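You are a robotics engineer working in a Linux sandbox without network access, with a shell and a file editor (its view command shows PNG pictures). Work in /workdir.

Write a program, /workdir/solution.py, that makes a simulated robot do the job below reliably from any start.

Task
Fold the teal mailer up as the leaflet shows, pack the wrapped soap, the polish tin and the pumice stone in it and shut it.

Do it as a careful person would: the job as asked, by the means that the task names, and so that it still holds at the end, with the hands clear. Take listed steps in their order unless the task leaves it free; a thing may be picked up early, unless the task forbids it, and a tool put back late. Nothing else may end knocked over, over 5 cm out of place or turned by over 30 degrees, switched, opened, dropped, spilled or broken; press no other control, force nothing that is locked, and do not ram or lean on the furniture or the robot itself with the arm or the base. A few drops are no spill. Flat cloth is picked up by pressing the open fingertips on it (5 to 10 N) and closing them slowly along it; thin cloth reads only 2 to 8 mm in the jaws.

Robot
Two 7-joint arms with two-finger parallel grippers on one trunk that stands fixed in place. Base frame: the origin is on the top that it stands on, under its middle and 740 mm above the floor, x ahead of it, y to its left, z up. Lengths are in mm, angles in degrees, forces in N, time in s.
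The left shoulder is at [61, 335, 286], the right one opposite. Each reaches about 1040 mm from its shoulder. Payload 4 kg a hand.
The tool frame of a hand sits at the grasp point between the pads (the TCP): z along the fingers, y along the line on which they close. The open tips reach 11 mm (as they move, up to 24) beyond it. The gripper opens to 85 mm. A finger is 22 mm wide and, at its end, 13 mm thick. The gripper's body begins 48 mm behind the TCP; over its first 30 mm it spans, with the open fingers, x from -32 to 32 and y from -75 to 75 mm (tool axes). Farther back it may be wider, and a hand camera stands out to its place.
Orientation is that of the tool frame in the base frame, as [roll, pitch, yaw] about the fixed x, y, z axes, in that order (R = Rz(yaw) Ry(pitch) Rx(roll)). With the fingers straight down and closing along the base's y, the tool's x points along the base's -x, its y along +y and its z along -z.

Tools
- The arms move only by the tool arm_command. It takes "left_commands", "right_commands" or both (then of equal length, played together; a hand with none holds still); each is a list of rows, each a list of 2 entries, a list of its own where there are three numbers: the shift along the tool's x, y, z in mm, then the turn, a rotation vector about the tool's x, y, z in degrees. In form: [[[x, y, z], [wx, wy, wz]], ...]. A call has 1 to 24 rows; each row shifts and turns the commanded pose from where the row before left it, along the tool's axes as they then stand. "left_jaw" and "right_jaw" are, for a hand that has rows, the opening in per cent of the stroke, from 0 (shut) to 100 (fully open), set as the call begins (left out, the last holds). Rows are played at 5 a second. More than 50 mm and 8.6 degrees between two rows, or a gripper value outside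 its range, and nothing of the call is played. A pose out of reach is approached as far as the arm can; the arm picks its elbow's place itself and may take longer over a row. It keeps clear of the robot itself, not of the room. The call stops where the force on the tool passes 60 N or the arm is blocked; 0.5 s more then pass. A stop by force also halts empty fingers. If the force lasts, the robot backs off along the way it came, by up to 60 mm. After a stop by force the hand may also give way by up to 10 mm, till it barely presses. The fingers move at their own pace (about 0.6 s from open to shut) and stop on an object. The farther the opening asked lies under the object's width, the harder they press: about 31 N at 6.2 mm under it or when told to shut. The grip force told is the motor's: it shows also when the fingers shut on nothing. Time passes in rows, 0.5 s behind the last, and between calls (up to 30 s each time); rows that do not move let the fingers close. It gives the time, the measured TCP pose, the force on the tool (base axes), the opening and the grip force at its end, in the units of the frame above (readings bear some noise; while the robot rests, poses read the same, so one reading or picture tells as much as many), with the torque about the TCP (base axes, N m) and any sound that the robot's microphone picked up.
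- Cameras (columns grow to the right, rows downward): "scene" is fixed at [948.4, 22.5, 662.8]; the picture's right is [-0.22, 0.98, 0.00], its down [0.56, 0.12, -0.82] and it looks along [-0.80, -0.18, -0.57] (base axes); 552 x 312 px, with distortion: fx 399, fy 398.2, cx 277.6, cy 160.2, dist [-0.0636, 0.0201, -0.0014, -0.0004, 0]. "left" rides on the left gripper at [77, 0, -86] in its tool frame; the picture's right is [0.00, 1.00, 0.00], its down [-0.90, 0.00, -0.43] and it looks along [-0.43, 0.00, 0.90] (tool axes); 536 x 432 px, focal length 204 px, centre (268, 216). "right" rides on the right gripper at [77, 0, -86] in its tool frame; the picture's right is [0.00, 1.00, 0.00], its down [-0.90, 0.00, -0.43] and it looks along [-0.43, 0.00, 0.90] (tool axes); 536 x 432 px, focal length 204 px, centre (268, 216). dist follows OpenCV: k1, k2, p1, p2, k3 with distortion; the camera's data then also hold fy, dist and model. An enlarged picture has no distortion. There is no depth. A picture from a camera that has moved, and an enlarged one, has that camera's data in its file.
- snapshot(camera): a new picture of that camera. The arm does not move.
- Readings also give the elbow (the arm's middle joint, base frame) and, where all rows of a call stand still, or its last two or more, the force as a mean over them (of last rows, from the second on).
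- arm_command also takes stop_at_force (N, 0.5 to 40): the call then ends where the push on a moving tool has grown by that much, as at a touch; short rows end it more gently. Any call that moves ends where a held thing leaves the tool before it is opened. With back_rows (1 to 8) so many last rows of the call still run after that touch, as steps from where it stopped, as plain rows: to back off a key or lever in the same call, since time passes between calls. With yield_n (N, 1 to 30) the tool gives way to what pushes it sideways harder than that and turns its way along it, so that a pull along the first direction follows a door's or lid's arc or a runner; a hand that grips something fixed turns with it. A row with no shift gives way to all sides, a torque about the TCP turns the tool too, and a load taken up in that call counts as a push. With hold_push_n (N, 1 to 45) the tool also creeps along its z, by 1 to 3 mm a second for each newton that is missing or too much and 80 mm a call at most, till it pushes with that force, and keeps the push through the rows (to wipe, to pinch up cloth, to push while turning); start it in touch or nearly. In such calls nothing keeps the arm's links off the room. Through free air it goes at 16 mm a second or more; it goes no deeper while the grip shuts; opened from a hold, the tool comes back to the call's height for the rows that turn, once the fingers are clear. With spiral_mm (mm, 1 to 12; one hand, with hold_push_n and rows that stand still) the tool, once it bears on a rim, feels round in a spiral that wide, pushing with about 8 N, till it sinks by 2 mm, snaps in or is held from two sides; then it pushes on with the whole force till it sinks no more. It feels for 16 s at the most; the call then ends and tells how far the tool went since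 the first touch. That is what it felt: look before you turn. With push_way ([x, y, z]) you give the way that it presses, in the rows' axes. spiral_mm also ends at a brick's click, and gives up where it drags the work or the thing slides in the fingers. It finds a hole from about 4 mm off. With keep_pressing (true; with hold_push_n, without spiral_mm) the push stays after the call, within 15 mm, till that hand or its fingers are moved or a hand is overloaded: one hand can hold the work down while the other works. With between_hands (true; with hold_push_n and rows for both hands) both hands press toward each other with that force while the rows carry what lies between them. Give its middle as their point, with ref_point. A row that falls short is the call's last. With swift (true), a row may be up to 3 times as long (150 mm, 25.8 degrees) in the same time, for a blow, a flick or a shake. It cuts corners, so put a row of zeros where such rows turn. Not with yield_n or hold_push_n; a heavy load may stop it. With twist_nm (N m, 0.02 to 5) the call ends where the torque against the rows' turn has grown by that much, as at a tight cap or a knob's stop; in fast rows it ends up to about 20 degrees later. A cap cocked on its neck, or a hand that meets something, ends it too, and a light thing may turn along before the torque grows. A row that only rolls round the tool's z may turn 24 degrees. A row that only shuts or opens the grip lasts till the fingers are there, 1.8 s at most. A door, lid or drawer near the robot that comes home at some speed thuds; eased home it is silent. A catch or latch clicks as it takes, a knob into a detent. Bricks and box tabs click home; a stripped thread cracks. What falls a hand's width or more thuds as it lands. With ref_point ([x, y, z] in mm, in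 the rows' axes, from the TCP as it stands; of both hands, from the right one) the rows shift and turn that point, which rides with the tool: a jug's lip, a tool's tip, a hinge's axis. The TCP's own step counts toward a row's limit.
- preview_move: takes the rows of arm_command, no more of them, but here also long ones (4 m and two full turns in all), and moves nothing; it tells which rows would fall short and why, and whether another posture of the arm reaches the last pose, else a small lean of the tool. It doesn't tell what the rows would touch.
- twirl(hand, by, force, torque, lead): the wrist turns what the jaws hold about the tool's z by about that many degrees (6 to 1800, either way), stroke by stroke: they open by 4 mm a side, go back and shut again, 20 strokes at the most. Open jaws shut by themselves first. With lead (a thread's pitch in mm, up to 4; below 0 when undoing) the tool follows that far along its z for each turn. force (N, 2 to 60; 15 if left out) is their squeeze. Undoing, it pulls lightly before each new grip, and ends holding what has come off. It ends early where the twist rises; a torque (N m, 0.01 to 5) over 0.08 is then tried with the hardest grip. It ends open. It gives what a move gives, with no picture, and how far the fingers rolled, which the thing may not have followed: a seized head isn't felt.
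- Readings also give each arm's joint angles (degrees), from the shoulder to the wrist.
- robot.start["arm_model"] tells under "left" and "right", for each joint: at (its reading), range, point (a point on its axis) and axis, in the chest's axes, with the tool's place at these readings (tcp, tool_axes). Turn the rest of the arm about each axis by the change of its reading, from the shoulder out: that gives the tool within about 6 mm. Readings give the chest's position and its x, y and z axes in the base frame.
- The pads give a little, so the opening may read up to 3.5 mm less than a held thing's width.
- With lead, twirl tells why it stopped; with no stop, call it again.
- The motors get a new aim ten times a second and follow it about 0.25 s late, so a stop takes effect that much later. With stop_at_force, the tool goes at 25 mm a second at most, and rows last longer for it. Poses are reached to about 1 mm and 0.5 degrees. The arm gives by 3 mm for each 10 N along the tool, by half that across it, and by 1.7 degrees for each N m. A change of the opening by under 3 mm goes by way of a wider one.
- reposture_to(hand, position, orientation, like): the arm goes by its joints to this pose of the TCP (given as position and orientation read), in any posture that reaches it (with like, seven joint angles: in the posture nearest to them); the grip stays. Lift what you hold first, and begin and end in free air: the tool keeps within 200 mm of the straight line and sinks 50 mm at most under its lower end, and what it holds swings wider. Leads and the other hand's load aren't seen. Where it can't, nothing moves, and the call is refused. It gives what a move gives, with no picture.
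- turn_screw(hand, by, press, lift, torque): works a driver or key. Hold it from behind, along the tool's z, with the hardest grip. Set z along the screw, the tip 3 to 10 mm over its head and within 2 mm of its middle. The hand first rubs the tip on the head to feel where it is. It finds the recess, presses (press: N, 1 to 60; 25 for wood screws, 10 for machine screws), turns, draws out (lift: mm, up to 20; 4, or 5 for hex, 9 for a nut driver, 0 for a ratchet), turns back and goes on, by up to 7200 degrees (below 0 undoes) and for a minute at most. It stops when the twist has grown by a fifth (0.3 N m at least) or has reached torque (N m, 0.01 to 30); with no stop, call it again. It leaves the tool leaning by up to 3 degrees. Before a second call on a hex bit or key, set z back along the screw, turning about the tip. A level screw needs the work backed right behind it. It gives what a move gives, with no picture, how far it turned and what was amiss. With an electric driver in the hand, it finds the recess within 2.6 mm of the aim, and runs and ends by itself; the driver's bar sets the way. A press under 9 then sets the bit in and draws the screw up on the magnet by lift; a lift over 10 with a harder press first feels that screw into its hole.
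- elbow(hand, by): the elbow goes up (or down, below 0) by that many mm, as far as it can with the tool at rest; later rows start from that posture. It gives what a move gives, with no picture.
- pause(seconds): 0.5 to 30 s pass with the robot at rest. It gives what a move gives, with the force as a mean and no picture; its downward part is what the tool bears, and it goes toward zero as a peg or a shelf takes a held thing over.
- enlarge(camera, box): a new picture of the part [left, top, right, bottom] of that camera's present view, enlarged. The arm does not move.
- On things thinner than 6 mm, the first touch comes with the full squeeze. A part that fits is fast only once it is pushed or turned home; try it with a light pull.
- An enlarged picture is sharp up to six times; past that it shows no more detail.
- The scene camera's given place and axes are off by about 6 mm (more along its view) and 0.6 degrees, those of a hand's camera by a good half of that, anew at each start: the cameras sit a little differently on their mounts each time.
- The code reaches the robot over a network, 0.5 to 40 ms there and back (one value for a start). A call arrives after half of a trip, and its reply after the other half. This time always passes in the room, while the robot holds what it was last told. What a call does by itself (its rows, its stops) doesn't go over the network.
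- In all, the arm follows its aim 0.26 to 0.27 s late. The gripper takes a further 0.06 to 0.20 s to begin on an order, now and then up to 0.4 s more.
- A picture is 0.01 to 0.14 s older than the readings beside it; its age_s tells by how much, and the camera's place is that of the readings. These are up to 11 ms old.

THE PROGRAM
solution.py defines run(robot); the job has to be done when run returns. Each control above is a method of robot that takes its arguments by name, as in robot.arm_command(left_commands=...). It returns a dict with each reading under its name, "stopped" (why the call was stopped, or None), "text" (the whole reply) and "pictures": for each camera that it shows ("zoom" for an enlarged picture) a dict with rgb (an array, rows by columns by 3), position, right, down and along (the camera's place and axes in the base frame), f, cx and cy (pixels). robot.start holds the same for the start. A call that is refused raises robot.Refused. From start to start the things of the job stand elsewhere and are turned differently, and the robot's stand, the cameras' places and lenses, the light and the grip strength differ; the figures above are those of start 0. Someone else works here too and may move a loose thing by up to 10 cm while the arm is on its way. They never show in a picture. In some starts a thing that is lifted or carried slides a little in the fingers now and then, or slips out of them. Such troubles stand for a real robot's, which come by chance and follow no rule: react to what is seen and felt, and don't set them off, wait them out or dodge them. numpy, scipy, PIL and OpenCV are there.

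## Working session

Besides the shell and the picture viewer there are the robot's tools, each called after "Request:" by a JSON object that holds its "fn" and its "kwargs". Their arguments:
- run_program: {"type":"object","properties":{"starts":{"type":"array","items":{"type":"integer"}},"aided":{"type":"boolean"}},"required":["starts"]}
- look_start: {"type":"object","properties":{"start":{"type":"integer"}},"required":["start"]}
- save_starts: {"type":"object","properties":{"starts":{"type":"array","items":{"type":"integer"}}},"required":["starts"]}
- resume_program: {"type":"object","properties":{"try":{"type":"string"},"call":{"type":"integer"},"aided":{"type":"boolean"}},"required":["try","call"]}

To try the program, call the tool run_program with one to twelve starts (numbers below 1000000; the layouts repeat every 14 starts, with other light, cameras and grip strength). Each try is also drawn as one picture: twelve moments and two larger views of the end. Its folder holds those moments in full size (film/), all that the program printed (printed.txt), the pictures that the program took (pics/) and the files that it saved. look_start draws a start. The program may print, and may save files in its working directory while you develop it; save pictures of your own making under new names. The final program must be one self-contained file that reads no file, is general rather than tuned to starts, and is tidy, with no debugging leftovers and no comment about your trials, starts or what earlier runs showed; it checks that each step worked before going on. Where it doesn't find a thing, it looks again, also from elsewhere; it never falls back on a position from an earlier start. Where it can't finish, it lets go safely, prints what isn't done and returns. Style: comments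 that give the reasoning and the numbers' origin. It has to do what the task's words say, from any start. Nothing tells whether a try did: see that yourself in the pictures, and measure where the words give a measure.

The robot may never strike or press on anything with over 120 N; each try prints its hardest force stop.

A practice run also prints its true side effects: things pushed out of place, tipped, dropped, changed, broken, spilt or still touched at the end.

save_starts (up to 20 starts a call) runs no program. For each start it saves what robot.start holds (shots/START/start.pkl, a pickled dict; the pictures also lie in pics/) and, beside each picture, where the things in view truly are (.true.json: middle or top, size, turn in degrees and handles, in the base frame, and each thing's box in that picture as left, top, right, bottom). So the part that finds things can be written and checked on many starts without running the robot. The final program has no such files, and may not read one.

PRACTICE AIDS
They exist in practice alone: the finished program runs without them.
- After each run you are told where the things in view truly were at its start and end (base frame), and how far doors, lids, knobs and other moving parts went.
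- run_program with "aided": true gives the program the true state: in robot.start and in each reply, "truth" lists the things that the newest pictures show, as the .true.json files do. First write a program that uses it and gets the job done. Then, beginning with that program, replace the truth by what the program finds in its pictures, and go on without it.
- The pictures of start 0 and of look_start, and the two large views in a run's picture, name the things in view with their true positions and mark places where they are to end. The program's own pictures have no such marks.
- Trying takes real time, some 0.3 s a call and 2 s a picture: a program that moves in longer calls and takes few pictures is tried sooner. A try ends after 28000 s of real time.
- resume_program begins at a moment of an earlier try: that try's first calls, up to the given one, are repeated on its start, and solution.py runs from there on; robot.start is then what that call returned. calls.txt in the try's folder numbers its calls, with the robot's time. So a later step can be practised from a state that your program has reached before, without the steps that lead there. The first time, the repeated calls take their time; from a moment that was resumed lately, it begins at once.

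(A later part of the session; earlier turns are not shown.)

```bash
cd /workdir; ls; wc -l s/*.py; cat s/steps.py
```

```text
__pycache__
b
backup
dev
lg
mk
mont.py
pics
runs
s
shots
solution.py
src
start0
x
  246 s/eyes.py
  273 s/geo.py
  299 s/handle.py
  304 s/plan.py
  202 s/rig.py
  460 s/steps.py
  113 s/watch.py
 1897 total


# ---------------------------------------------------------------- the steps
def arc(angle, radius):
    """Outward and up from a crease to a point on the outer face of a panel that is folded by that angle."""
    return radius * cs(angle) + 1.5 * sn(angle), 1.5 + radius * sn(angle) - 1.5 * cs(angle)


def on_tuck(u, slope, fold, radius, behind=0):
    """A point of the tuck flap, when the lid stands so many degrees up from lying back."""
    way = slope + fold
    return np.array([u, 63.4 + 109 * cs(slope) + radius * cs(way) + behind * sn(way), 62 + 109 * sn(slope) + radius * sn(way) - behind * cs(way)])


class Job(Handler):
    """The leaflet's steps. Each one starts from the folds that were last seen, so that it can be tried again."""

    def measure(self, hand, name, angles):
        """Measures a fold, whose likeliest angles come first."""
        self.look(hand, states=[{name: angle} for angle in angles])

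    def pinch_flap(self, hand, frame):
        self.follow(hand, [frame] * 2, 8, jaws={hand: 0})
        if not 1.3 < self.rig.width(hand) < 6:
            raise Failed("the flap is not between the fingers")

    def bite(self, hand, outside, inside, inward, force):
        """Presses a pad, which just touches the bench, against the edge of a flat panel. Gives its shift from `inside`."""
        rig = self.rig
        self.follow(hand, [outside] * 4, 6)
        up, off = np.clip((rig.force(hand)[2] - 3) / 3, -0.5, 3), 1
        for _ in range(5):
            self.follow(hand, [moved(inside, inward * off + Z * up)] * 4, 4)
            felt = rig.force(hand)
            missing = force + 0.7 * max(0, felt[2]) + felt @ self.M.R @ inward  # the bench's friction takes a part
            if missing < 1.5:
                break
            off += min(3.5, 0.6 * missing)
            up += np.clip((felt[2] - 3) / 6, -0.3, 1)
        return inward * off + Z * up

    def fold_front(self, last):
        """A pad lifts the wall's edge by friction, gets under it and takes it round to the angle `last`.

        The first lift needs the holding hand in line with the pad, or the blank turns away. For the second it stands aside."""
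        first, lifting = self.folds.get("front", 0), last < 90

        def pad(c, angle, radius=None):
            out, up = arc(angle, radius or np.interp(angle, (0, 60, 120), (55, 46, 45)))
            R = tool(c.camera, np.interp(angle, (20, min(last, 100)), (5, c.forward)), c.side)
            up += 11 * abs(sn(c.side)) - np.interp(angle, (0, 10), (1, 0))
            return pad_at((c.u, -56.5 - out, up), R, 48, -V), 48, {"front": angle}

        def over(c):
            return [pad(c, angle) for angle in (8, 15, 30, 45, 60, 75, 90, 110, 130, 145, 160) if min(first - 15, 45) <= angle <= last]

        def frames(c):
            outside = pad(c, 0 if lifting else first - 12, 66)
            return [moved(outside, 25 * Z), outside] + over(c)

        works = options(frames, lambda c: abs(c.side) / (20 if lifting else 40) + c.forward / 100,
                        u=(-70, -40, 40, 70), camera=(0, 180), side=(0, -15, 15), forward=(5, 25))
        holds = presses(u=(-70, -45, -20, 20, 45, 70), v=[29 if lifting else 25], camera=(-90, -45, -135, 0, 180, 90),
                        forward=(0, -15 if lifting else 25), side=(0, -15, 15, -30, 30))
        hand, c = self.prepare(works, holds, 44, give=0, spacing=50 if lifting else 160)
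        self.follow(hand, frames(c)[:2], 6)
        if lifting:  # The crease yields at 12 degrees with 3.6 N at the edge, which takes a bite of 12 N.
            off = self.bite(hand, pad(c, 0, 66), pad(c, 0, 54), V, 13)
            self.follow(hand, [moved(pad(c, angle, 54), off) for angle in (10, 20, 30, 38)], 2.2)
            self.follow(hand, [pad(c, 30, 62), pad(c, 6, 64)], 8)
        self.follow(hand, over(c), 5)
        self.rig.call("pause", seconds=3 if lifting else 9)  # the crease creeps for about 10 s
        back = [pad(c, angle) for angle in np.linspace(last, last / 2 - 5, 4)] + [pad(c, last / 2 - 5, 66)] * lifting
        self.follow(hand, back + [moved(back[-1], 50 * Z)], 12)
        self.let_go(other(hand))
        if not lifting:  # the ears have met the end strips and are bent back
            self.folds.update({("front ear", s): -22 for s in (1, -1)})
        self.measure(hand, "front", (28, 0) if lifting else range(87, 10, -12))

    def raise_back(self):
        """The back wall has no free edge. So it is held flat, and the floor is tipped up by the front wall."""
        def tipped(c, angle):
            (p, R), hinge, turn = astride(c)[-1][0], np.array([c.u, -56.5, 1.5]), rot(U, -angle / 4)
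            p = hinge + 113 * (V - cs(angle) * V + sn(angle) * Z) + turn @ (p - hinge)
            return (p, turn @ R), 3, {"floor": angle, "back": angle, "front": 90 - 0.75 * angle}

        def frames(c):
            return astride(c) + [tipped(c, angle) for angle in range(15, 76, 15)] + [(*astride(c)[-1][:2], {"back": a}) for a in (8, 16, 26, 38)]

        holds = presses(u=(-80, -50, 50, 80), v=[88], camera=range(-135, 181, 45), forward=(-8, -16), side=(0, -20, 20, -40, 40))
        hand, c = self.prepare(pinches(frames=frames), holds, 30, overhang=45, shared=8)
        self.follow(hand, [tipped(c, angle) for angle in range(15, 76, 15)], 12)
        self.rig.call("pause", seconds=3)
        self.rig.shift(other(hand), 22 * Z, mm=8)
        self.follow(hand, [tipped(c, 60), tipped(c, 45)], 12)
        self.rig.shift(other(hand), 110 * Z)
        self.grips[other(hand)] = None
        self.follow(hand, [tipped(c, angle) for angle in (30, 15, 0)], 12)
        self.folds["front"] = 90
        self.measure(other(hand), "back", (34, 40, 28, 21, 14, 7, 0))

    def fold_back(self):
        """A finger hooks behind a wing of the lid and stands it up. Then the hand pinches it and lays the wall over."""
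        first = self.folds["back"] + self.folds.get("lid", 0) * 0.6

        def hook(c, angle, behind=0):
            out, up = arc(angle, 156)
            R = tool(c.camera, 0, c.s * c.side)
            return pad_at((c.s * 116, 56.5 + out + behind, up - np.interp(angle, (30, 90), (22, 34))), R, 60, V), 60, {"back": angle}

        def held(c, angle):
            point = c.s * 116, 56.5 + 61 * cs(angle), 61 * sn(angle) + 62
            return tips_at(point, tool(c.camera, 0, c.s * c.side), 3), 3, {"back": angle, "lid": 90 - angle}

        def hooking(c):
            return [moved(hook(c, first - 2, 18), 50 * Z), hook(c, first - 2, 18)] + [hook(c, angle) for angle in np.linspace(first, 80, 4)]

        def frames(c):
            return hooking(c) + [held(c, angle) for angle in (90, 105, 120, 135, 150)] + [(*moved(held(c, 90), 80 * Z)[:2], {"back": 84, "lid": -27})]

        works = options(frames, lambda c: c.side / 100, s=(1, -1), camera=(0, 180), side=(0, 15, 30))
        hand, c = self.prepare(works, pinches(), 0, give=10, overhang=20, shared=9)
        self.follow(hand, hooking(c), 12)
        self.pinch_flap(hand, held(c, 84))
        self.follow(hand, [held(c, 90)], 4)
        # Bearing on the wall's top keeps the floor down, so that the other hand can make room.
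        sunk = self.rig.bear(hand, 20)
        self.follow(hand, [moved(held(c, angle), sunk) for angle in (100, 110, 120)], 4)
        self.let_go(other(hand))
        self.make_way(other(hand), [self.M.pose(held(c, 150)[0])], room=170)
        self.follow(hand, [moved(held(c, angle), sunk) for angle in (130, 140, 150)], 4)
        self.rig.call("pause", seconds=8)
        self.follow(hand, [moved(held(c, angle), sunk) for angle in (135, 120, 108)], 8)
        self.rig.jaws(hand, 85)
        self.follow(hand, [moved(held(c, 90), 10 * Z), moved(held(c, 85), 90 * Z)], 15)
        self.folds.update({("back ear", s): -16 for s in (1, -1)})
        self.look(hand, states=[{"back": back, "lid": lid} for back in range(84, 0, -8) for lid in range(-28, 60, 11)])

    def fold_ear(self, wall, s):
        """The shut fingers sweep an ear round till it lies against its wall."""
        name, back = (wall + " ear", s), wall == "back"
        first = self.folds[name]

        def pushed(c, angle):
            camera = -np.interp(angle, (10, 100), (c.turn, 90 if back else c.turn))
            R = tool(90 + s * (camera - 90), np.interp(angle, (30, 150), (c.ahead, c.forward)), s * np.interp(angle, (10, 90, 150), (c.side, 0, c.last)))
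            at = s * (100 + np.interp(angle, (10, 60, 150), (46 if back else 38, 37, 40))), 71 if back else -79
            tip = touching(name, {**self.folds, **upright, name: angle}, at, R, SHUT)
            return tips_at(tip + Z * max(0, 7 - (tip + SHUT @ R.T)[:, 2].min()), R, 0), 0, {**upright, name: max(angle, first)}

        def frames(c):
            sweep = [pushed(c, angle) for angle in np.linspace(first, 166, 10)]
            behind = moved(sweep[0], V * (12 if back else -12))
            return [moved(behind, (s * 32, 0, 20)), behind] + sweep

        upright = {} if back else {"front": 90}
        choices = (dict(turn=(0, 45, 90), side=(0, 15, 30), ahead=(15, 30, 40), forward=(10, 25)) if back
                   else dict(turn=(90, -90), side=(0, 15), ahead=[0], forward=(0, -10)))
        works = options(frames, lambda c: (c.side + c.ahead + c.last + abs(c.forward)) / 150, last=(0, 15), **choices)
        hand, c = self.prepare(works, pinches(self.sides()))
        self.follow(hand, frames(c), 10)
        self.rig.call("pause", seconds=2)
        self.follow(hand, [moved(pushed(c, angle), up * Z) for angle, up in ((145, 0), (120, 6), (95, 16), (80, 60))], 16, 8)
        self.measure(hand, name, (93, 60, 30, 0))

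    def right_back_wall(self, s):
        """Folding its ear lets the back wall sink. A push on the ear's upper edge stands it up again."""
        def frames(c):
            R = tool(90 - s * (c.turn + 90), c.forward, s * c.side)

            def pushed(wall, above=0):
                Q, t = placed({"back": wall, ("back ear", s): 90})["back ear", s]
                return tips_at(Q @ (s * 142, 103.2, 1.5) + t + (0, -4, above), R, 0), 0, {"back": min(wall, 90)}
            return [pushed(first, 20), pushed(first), pushed(80), pushed(90), pushed(93)]

        first = self.folds["back"] - 3
        works = options(frames, lambda c: (c.turn / 3 + c.side + c.forward) / 100, turn=(0, 45), side=(0, 15), forward=(10, 25))
        hand, c = self.prepare(works, pinches())
        self.follow(hand, frames(c), 4)
        self.rig.shift(hand, 30 * Z, mm=10)
        self.measure(hand, "back", range(84, 60, -5))

    def roll(self, s):
        """An end strip is lifted like the front wall, rolled over the ears, and pressed down till its tabs click into the floor."""
        rig, strip = self.rig, [("outer", s), ("top", s), ("inner", s)]
        outer, top, inner = strip

        def outer_pad(c, crease, angle, radius, folds):
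            out, up = arc(angle, radius)
            up += 11 * sn(c.forward) - np.interp(angle, (0, 5), (1, 0))
            return pad_at((s * (crease + out), np.interp(angle, (55, 100), (-28, -20)), up), tool(-90, c.forward, s * 5), 54, s * U), 54, folds

        def curl(c, angle, radius=62):
            return outer_pad(c, 167, angle, radius, {inner: angle})

        def lift(c, angle):
            return outer_pad(c, 103.5, 18 + 1.1 * angle, np.interp(angle, (0, 35), (104, 98)), {outer: angle, top: 45})

        def over(c, angle, fold, radius, lean):
            R = tool(-90, c.forward * np.interp(fold, (40, 90), (1, 0.5)), s * lean)
            folds = {outer: angle, top: max(0, fold - 25), inner: min(fold, 25)}
            return pad_at(touching(inner, folds, (s * (170.5 + radius), 0), R, FINGER * (1, -s * np.sign(R[0, 1]), 1)), R, 54, -s * U), 54, folds

        def down(c, z, lean, fold):
            return pad_at((s * 106.5, 0, z), tool(-90, c.forward * lean / 50, s * lean), 54, s * U), 54, {outer: 90, top: 90, inner: fold}

        def lifting(c):
            return [moved(curl(c, 0, 75), 25 * Z), curl(c, 0, 75), curl(c, 40)] + [lift(c, angle) for angle in range(0, 76, 15)]

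        def rolling(c):
            pushes = [over(c, *a) for a in ((28, 22, 42, c.side), (50, 28, 36, c.side), (72, 30, 26, c.side), (90, 35, 14, 20),
                                            (90, 55, 17, 25), (90, 75, 24, 25), (90, 92, 33, 25))]
            return [moved(pushes[0], 60 * Z)] + pushes + [down(c, 38, 22, 10), down(c, 35, 14, 20), down(c, 34, 5, 30)]

        def seated(lean):
            return tips_at((s * 100.3, 0, 30), tool(-90, 0, s * lean), 10), 10, {}

        def measure(*states):
            self.look(hand, states=[dict(zip(strip, state)) for state in states])

        if self.folds["back"] < 81 and not self.sides():
            self.right_back_wall(s)
        flat = bool(self.folds.get(outer, 0) < 22)
        works = options(lambda c: lifting(c) * flat + rolling(c), lambda c: (c.forward + 15 - c.side) / 100, forward=(0, 15, 30), side=(0, 15))
        hand, c = self.prepare(works, pinches(self.sides()))
        if flat:
            self.follow(hand, lifting(c)[:2], 6)
            if self.folds.get(inner, 0) + self.folds.get(top, 0) < 12:
                off = self.bite(hand, curl(c, 0, 75), curl(c, 0), -s * U, 9)
                self.follow(hand, [moved(curl(c, angle), off) for angle in (10, 20, 30, 40, 50)], 4)
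                self.follow(hand, [curl(c, 40, 72), curl(c, 6, 72)], 12)
            self.follow(hand, [curl(c, 6, 56), curl(c, 17, 53), curl(c, 30, 51)], 5)
            self.follow(hand, lifting(c)[3:], 7)
            self.follow(hand, [lift(c, 55), lift(c, 35), lift(c, 18)], 15)
            self.follow(hand, [moved(lift(c, 18), 45 * Z), rolling(c)[0]], 25, 8)
            measure((39, 12, 12), (20, 12, 12), (3, 12, 12), (0, 0, 0))
            if self.folds[outer] < 22:
                raise Failed("the end strip stayed down")
        self.follow(hand, rolling(c)[:2], 25, 8)
        self.follow(hand, rolling(c)[2:], 6, 4)
        for z, width in ((33, 40), (30, 26)):
            self.follow(hand, [(pad_at((s * 106.5, 0, z), tool(-90), width, s * U),)], 6, 8, jaws={hand: width})
        rig.heard = ""
        for _ in range(3):  # Rocking works the inner wall's tabs over the floor.
            self.follow(hand, [seated(-8)], 5, 4, jaws={hand: 22})
            rig.jaws(hand, 0, 1)
            self.follow(hand, [seated(2)], 45, 2)
            if rig.width(hand) < 11:
                break
        for force in (20, 26, 32, 38):
            if "click" not in rig.heard:
                rig.bear(hand, force)
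        rig.bear(hand, 0)
        rig.jaws(hand, 44)
        rig.shift(hand, 80 * Z, mm=20)
        measure((90, 81, 99), (52, 37, 70), (51, 52, 45), (70, 65, 70), (39, 12, 12))
        if self.folds[outer] < 80:
            raise Failed("the side wall's tabs did not catch")
        self.folds.update({outer: 90, top: 81, inner: 99, ("front ear", s): 90, ("back ear", s): 90, "front": 90})
        self.locked |= {*strip, ("front ear", s), ("back ear", s), "front"}

    def pack(self, name, s):
        """The goods lie side by side across the floor, clear of where the lid's wings and tuck flap go down.

        The hand can't get near a side wall. So it sets a thing down farther in, then leans away and pushes it out."""
        rig, width = self.rig, THINGS[name][1]
        u, end = s * (60 - width / 2) if s else 1, s * (78 - width)

        def lowered(c):
            return Frame(u, 6, c.turn).pose(shifted(grasp(c.pitch, width), Z * (3 if s else 14))), width + 8, {}

        def pushing(c, to):
            R = rot(V, -25 * s) @ lowered(c)[0][1]
            return pad_at((to, 6, 9 + 11 * abs(R[2, 0])), R, width + 8, -s * U), width + 8, {}

        def frames(c):
            return [moved(lowered(c), 85 * Z), lowered(c)] + ([pushing(c, u - s * (width / 2 + 4)), pushing(c, end)] if s else [])

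        for _ in range(4):
            picks = self.best_picks(name)
            works = options(frames, lambda c: picks[c.pitch][0] + abs(c.pitch) / 50, pitch=PITCHES[:3], turn=(90, -90))
            if min(picks[pitch][0].min() for pitch in PITCHES[:3]) > 1.5:
                self.set_aside(name, self.M.out(card(self.folds)))
                continue
            hand, c = self.prepare(works, give=2)
            if self.pick(name, hand, c.pitch):
                break
        else:
            raise Failed(f"the {name} can't be taken")
        self.approach(hand, [self.M.pose(frame[0]) for frame in frames(c)])
        self.check_load(name)
        self.look(hand)
        self.follow(hand, frames(c)[:1], 20)
        self.set_down(name, hand, self.M.pose(lowered(c)[0]))
        if s:
            self.follow(hand, frames(c)[2:] + frames(c)[2:3], 5, 5)
        rig.shift(hand, -90 * rig.aim[hand][1][:, 2] * (0.5, 0.5, 1), mm=20)
        self.packed.add(name)

    def fold_wing(self, s):
        """A wing is pinched and turned square to the lid; then one finger lays it against the lid."""
        name, slope = ("wing", s), self.folds["back"] + self.folds["lid"]
        first = np.clip(self.folds.get(name, 0), 22, 90)

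        def on_lid(u, along, off, slope):
            return np.array([s * u, 62 + along * cs(slope) - off * sn(slope), 62 + along * sn(slope) + off * cs(slope)])

        def turned(c, angle, width=3, behind=0):
            point = on_lid(92 + 38 * cs(angle), 68, 38 * sn(angle) - behind, 90 - c.lean)
            return tips_at(point, tool(90 - s * (90 + angle), -c.lean), width), width, {"lid": 6 - c.lean, name: angle}

        def pushed(u, along, off, slope, lean, angle):
            return pad_at(on_lid(u, along, off + 11, slope), tool(-90, -lean), 40, s * U), 40, {"lid": slope - 84, name: angle}

        def pushing(c):
            return [pushed(90, 65, 24, 70, c.lean, 95), pushed(70, 58, 20, 66, 5, 135), pushed(56, 50, 12, 60, 0, 160), pushed(49, 48, 4, 52, 0, 170)]

        def frames(c):
            around = *turned(c, first, 75, 14 + (84 - c.lean - slope) * 1.2)[:2], {}
            return [moved(around, 45 * Z), around] + [turned(c, angle) for angle in np.linspace(first, 98, 5)] + pushing(c)

        hand, c = self.prepare(options(frames, lambda c: (22 - c.lean) / 30, lean=(8, 15, 22)), pinches(self.sides()))
        self.follow(hand, frames(c)[:2], 15)
        self.pinch_flap(hand, frames(c)[2])
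        self.follow(hand, frames(c)[3:7], 8, 7)
        self.follow(hand, pushing(c), 7, 5, jaws={hand: 40})
        self.rig.call("pause", seconds=1.5)
        self.follow(hand, [moved(pushing(c)[2], (s * out, -ahead, up)) for out, ahead, up in ((5, 20, 10), (40, 45, 25), (55, 45, 90))], 16)
        self.folds["lid"] = -19
        self.measure(hand, name, range(96, -5, -16))

    def fold_tuck(self):
        def held(c, slope, fold, width=3):
            R = tool(c.camera, slope + fold - 90, c.side)
            return tips_at(on_tuck(c.u, slope, fold, 24 + 11 * abs(sn(c.side))), R, width), width, {"lid": slope - 84, "tuck": fold}

        def frames(c):
            around = *moved(held(c, 63, 27, 85), 22 * V)[:2], {}
            return [moved(around, 45 * Z), around] + [held(c, *a) for a in ((63, 27), (50, 55), (38, 82), (28, 107))]

        works = options(frames, lambda c: abs(c.side) / 50 + abs(c.u) / 200, u=(0, -30, 30), camera=(0, 180), side=(0, -15, 15))
        hand, c = self.prepare(works, pinches(self.sides()))
        self.follow(hand, frames(c)[:2], 15)
        self.pinch_flap(hand, frames(c)[2])
        self.follow(hand, frames(c)[3:], 8, 5)
        self.rig.call("pause", seconds=2)
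        self.follow(hand, [held(c, 60, 55)], 10, 5)
        self.rig.jaws(hand, 70, 2)
        self.rig.shift(hand, -70 * self.rig.aim[hand][1][:, 2], mm=20)
        self.folds["lid"] = -21
        self.measure(hand, "tuck", range(53, -5, -13))

    def shut(self):
        """A finger on the tuck flap swings the lid over, keeps the flap bent till it is behind the front wall, and presses the lid home."""
        def rim(c):
            R = tool(90 - 90 * c.s, c.forward, c.s * 25)
            on = tips_at((c.s * 105.5, 0, 65) + 3 * R[:, 0], R, 0), 0, {}
            return [moved(on, 25 * Z), on]

        def swung(c, slope, fold, lean):
            point = on_tuck(c.u, slope, fold, 36, np.interp(slope + fold, (120, 200), (7, 1.5))) + Z * 11 * abs(sn(c.side))
            return pad_at(point, tool(c.camera, lean, c.side), 50, -V), 50, {"lid": slope - 88, "tuck": fold}

        def home(c, slope, lean):
            point = c.u, 63 + 70 * cs(slope) + 1.5 * sn(slope), 62 + 70 * sn(slope) - 1.5 * cs(slope) + 11 * abs(sn(c.side))
            return pad_at(point, tool(c.camera, lean, c.side), 62, V), 62, {"lid": slope - 90, "tuck": 95}

        def frames(c):
            behind = *moved(swung(c, 60, 58, 0), 25 * V)[:2], {}
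            return [moved(behind, 45 * Z), behind] + [swung(c, *a) for a in ((62, 55, 0), (80, 72, 0), (95, 92, 0), (110, 106, 0),
                                                                              (130, 114, 3), (146, 118, 8), (156, 115, 16))]

        works = options(frames, lambda c: abs(c.side) / 50 + abs(c.u) / 200, u=(0, -30, 30), camera=(0, 180), side=(0, -15, 15))
        holds = options(rim, lambda c: c.forward / 100, lambda c: c, s=(1, -1), forward=(0, 15), thickness=[0])
        hand, c = self.prepare(works, holds, 30)
        self.follow(hand, frames(c), 7)
        self.follow(hand, [home(c, 165, 8), home(c, 173, 4), home(c, 180, 2)], 5, jaws={hand: 62})
        self.rig.bear(hand, 10)
        self.rig.shift(hand, 90 * Z, mm=15)
        self.let_go(other(hand))
        self.look(hand, states=[{"lid": lid, "tuck": tuck} for lid, tuck in ((96, 83), (80, 95), (65, 60), (40, 55), (10, 55), (-20, 55))])

    def stages(self):
        """The steps, each with its name, its means and its test. Within a stage an earlier step is done again if it has come undone."""
        def step(name, done, do, *arguments):
            return SimpleNamespace(name=name, done=done, do=functools.partial(do, *arguments), tries=0)

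        def at(name, least):
            return lambda: self.folds.get(name, 0) >= least

        def side(s, word):
            return [*(step(f"fold the {word} {wall} ear", at((wall + " ear", s), 70), self.fold_ear, wall, s) for wall in ("front", "back")),
                    step(f"roll the {word} side wall", lambda: s in self.sides(), self.roll, s)]

        def packing(name, s):
            return step(f"pack the {name}", lambda: name in self.packed, self.pack, name, s)

        return [
            [step("find the mailer and the goods", lambda: self.bare is not None, self.survey)],
            [step("lift the front wall", at("front", 17), self.fold_front, 60), step("fold the front wall", at("front", 70), self.fold_front, 160)],
            [step("raise the back wall", at("back", 20), self.raise_back), step("fold the back wall", at("back", 72), self.fold_back)],
            side(1, "first"), side(-1, "second"), list(map(packing, THINGS, (1, -1, 0))),
            [step("fold the first wing", at(("wing", 1), 80), self.fold_wing, 1), step("fold the second wing", at(("wing", -1), 80), self.fold_wing, -1),
             step("fold the tuck flap", at("tuck", 35), self.fold_tuck),
             step("shut the lid", lambda: self.folds.get("back", 0) + self.folds.get("lid", 0) > 172, self.shut)],
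        ]

    def recover(self):
        """After a failure: lets go of the card, draws the hands back, gets rid of a load, and sees how things stand."""
        rig = self.rig
        for hand in HANDS:
            rig.aim[hand], self.grips[hand] = rig.pose(hand), None
            if rig.aim[hand][0][2] < 200:
                with contextlib.suppress(Failed):
                    if hand != rig.loaded and 1 < rig.width(hand) < 30:
                        rig.jaws(hand, 44)
                    rig.shift(hand, -75 * unit(rig.aim[hand][1][:, 2] - Z), mm=12)
        with contextlib.suppress(Failed):
            if rig.loaded:
                self.unload()
            if self.M:
                self.reassess()

    def attempt(self, step):
        self.attempted, step.tries = None, step.tries + 1
        try:
            step.do()
            if not step.done():
                raise Failed("it did not hold")
        except Failed as failure:
            print(f"Could not {step.name}: {failure}")
            self.tried.append(self.attempted)
            self.recover()

    def complete(self, stage):
        """Gives each step up to four tries, in another way if there is a good one."""
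        self.tried = []
        while not all(step.done() for step in stage):
            step = next(step for step in stage if not step.done())
            if step.tries == 4:
                return False
            self.attempt(step)
        return True

    def stand_clear(self):
        for hand in HANDS:
            with contextlib.suppress(Failed):
                self.let_go(hand)
                if self.M:
                    self.make_way(hand, [(self.M.out(100 * Z), tool(0))], room=260)


def run(robot):
    job = Job(Rig(robot))
    stages = job.stages()
    for i, stage in enumerate(stages):
        if not job.complete(stage):
            print("Not done:", ", ".join(step.name for later in stages[i:] for step in later if not step.done()))
            break
    job.stand_clear()
```

```bash
cd /workdir; cat /tmp/e2.py; ./lg 064_start8 0 99 2>/dev/null | tail -40; ls runs | tail
```

```text
def go(job,rig,robot):
    s,hand=1,'left'; c=SimpleNamespace(forward=15,side=15); job.M=Frame(267.1,-123.4,89.8); self=job
    log(robot.T['teal mailer']['centre'],robot.T['teal mailer']['yaw'],job.M.local(rig.aim[hand])[0])
    for z, width in ((33, 40), (30, 26)):
        self.follow(hand, [(pad_at((s * 106.5, 0, z), tool(-90), width, s * U),)], 6, 8, jaws={hand: width})
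    def seated(lean,v,z,side=0): return tips_at((s*100.3,v,z),tool(-90,lean,s*side),10),10,{}
    self.follow(hand,[seated(35,28,32)],6,5,jaws={hand:22})
    rig.jaws(hand,0,3)
    rig.jaws(hand,8,3)
    rig.heard=''
    for force in (14,20,26,32,38):
        if 'click' not in rig.heard: rig.bear(hand,force)
    robot.snapshot(camera='left'); robot.enlarge(camera='scene',box=[200,130,360,220])
    rig.bear(hand,0); rig.jaws(hand,44); rig.shift(hand,-80*rig.aim[hand][1][:,2],mm=20)
[259.0,-145.0,2.0] 89.0 [82.3 -0.7 57.2]
238 398s go L[87,1,33] F[1,0,2] w38.3 [2,-1],0.2 riw=73 rwt=64 row=90 rfe=93 rbe=95 lfe=-28 bw=79 STOP stopped in row 1 (left hand): the held thing left the tool 
239 399s go R[-70,-59,27] F[-1,1,0] w2.7 [2,-2],0.2 
240 400s go L[87,0,34] F[3,0,0] w39.7 [2,-2],0.2 
241 402s go L[94,0,32] F[3,0,5] w26.3 [2,-2],0.2 rwt=59 riw=93 rbe=93 
242 404s go L[98,22,32] F[1,1,0] w22.6 [4,-1],1.2 rwt=53 riw=107 rbe=89 STOP stopped in row 7 (left hand): the held thing left the tool 
243 404s go R[-70,-57,27] F[0,-1,0] w3.5 [3,-1],0.2 
244 405s go L[99,26,34] F[-1,-1,0] w22.0 [3,2],0.2 riw=109 
245 406s go L[101,26,33] F[2,-2,0] w9.4 [1,2],1.2 rwt=57 riw=122 rfe=90 
246 408s go L[101,27,33] F[2,0,2] w10.8 [1,0],1.2 rwt=53 
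247 408s bear L[101,27,33] F[3,0,7] w10.4 [1,0],1.2 rwt=56 
248 409s bear L[101,27,32] F[5,1,11] w10.0 [1,0],1.2 rwt=57 bw=81 
249 410s bear L[101,27,29] F[4,0,8] w10.0 [1,0],1.2 riw=120 
250 411s bear L[101,27,28] F[2,2,7] w9.6 [1,0],1.2 
251 412s bear L[101,27,26] F[3,0,7] w10.1 [1,0],1.2 rwt=59 
252 413s bear L[101,27,24] F[5,1,6] w9.6 [1,0],1.2 
253 413s bear L[101,27,22] F[4,0,7] w9.6 [1,0],1.2 
254 414s bear L[101,27,20] F[4,-1,8] w9.6 [1,0],1.2 
255 415s bear L[101,27,16] F[3,-1,6] w9.6 [1,0],0.2 
256 416s bear L[101,27,14] F[6,1,11] w9.6 (rF[-3,-1,2]) [1,0],1.2 
257 416s bear L[101,27,13] F[5,0,14] w9.6 [1,0],1.2 rwt=60 
258 417s bear L[101,26,13] F[7,-1,17] w9.6 [1,0],1.2 riw=117 rwt=62 
259 418s bear L[101,26,12] F[8,0,19] w9.6 [1,0],1.2 riw=115 rwt=65 
260 419s bear L[101,26,12] F[6,2,23] w9.6 [1,0],1.2 riw=113 rwt=67 
261 419s bear L[101,26,11] F[9,2,28] w9.8 [1,0],1.2 riw=110 rwt=70 bw=82 
262 420s bear L[100,26,11] F[9,2,28] w9.8 [1,0],1.2 riw=107 rwt=72 
263 422s bear L[101,26,11] F[8,0,31] w9.6 [1,0],1.2 riw=104 rwt=76 
264 422s bear L[101,26,10] F[9,1,35] w9.6 [1,0],1.2 riw=102 rwt=78 
265 423s bear L[101,26,10] F[8,1,35] w9.6 [1,0],1.2 riw=100 rwt=80 : click,click 
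266 424s bear L[101,26,10] F[10,2,37] w10.0 (rF[-4,-1,0]) [1,0],1.2 
269 425s bear L[101,26,10] F[6,-1,19] w10.0 (rF[-4,-1,0]) [1,0],1.2 
270 425s bear L[101,26,10] F[3,1,8] w9.7 [1,0],1.2 
271 426s bear L[101,26,11] F[3,0,4] w9.7 (rF[-4,-1,-1]) [1,0],1.2,tilt1 
272 427s bear L[101,26,12] F[3,1,2] w9.7 [1,1],1.2,tilt1 
273 428s go L[100,25,14] F[0,0,3] w43.4 [2,0],0.2 
274 430s go L[101,-19,79] F[0,0,0] w43.4 [2,0],0.2 lbe=-18 
058_start8
059_start8
060_start11
061_start11
062_start11
062_start3
062_start8
063_start11
063_start8
064_start8
```

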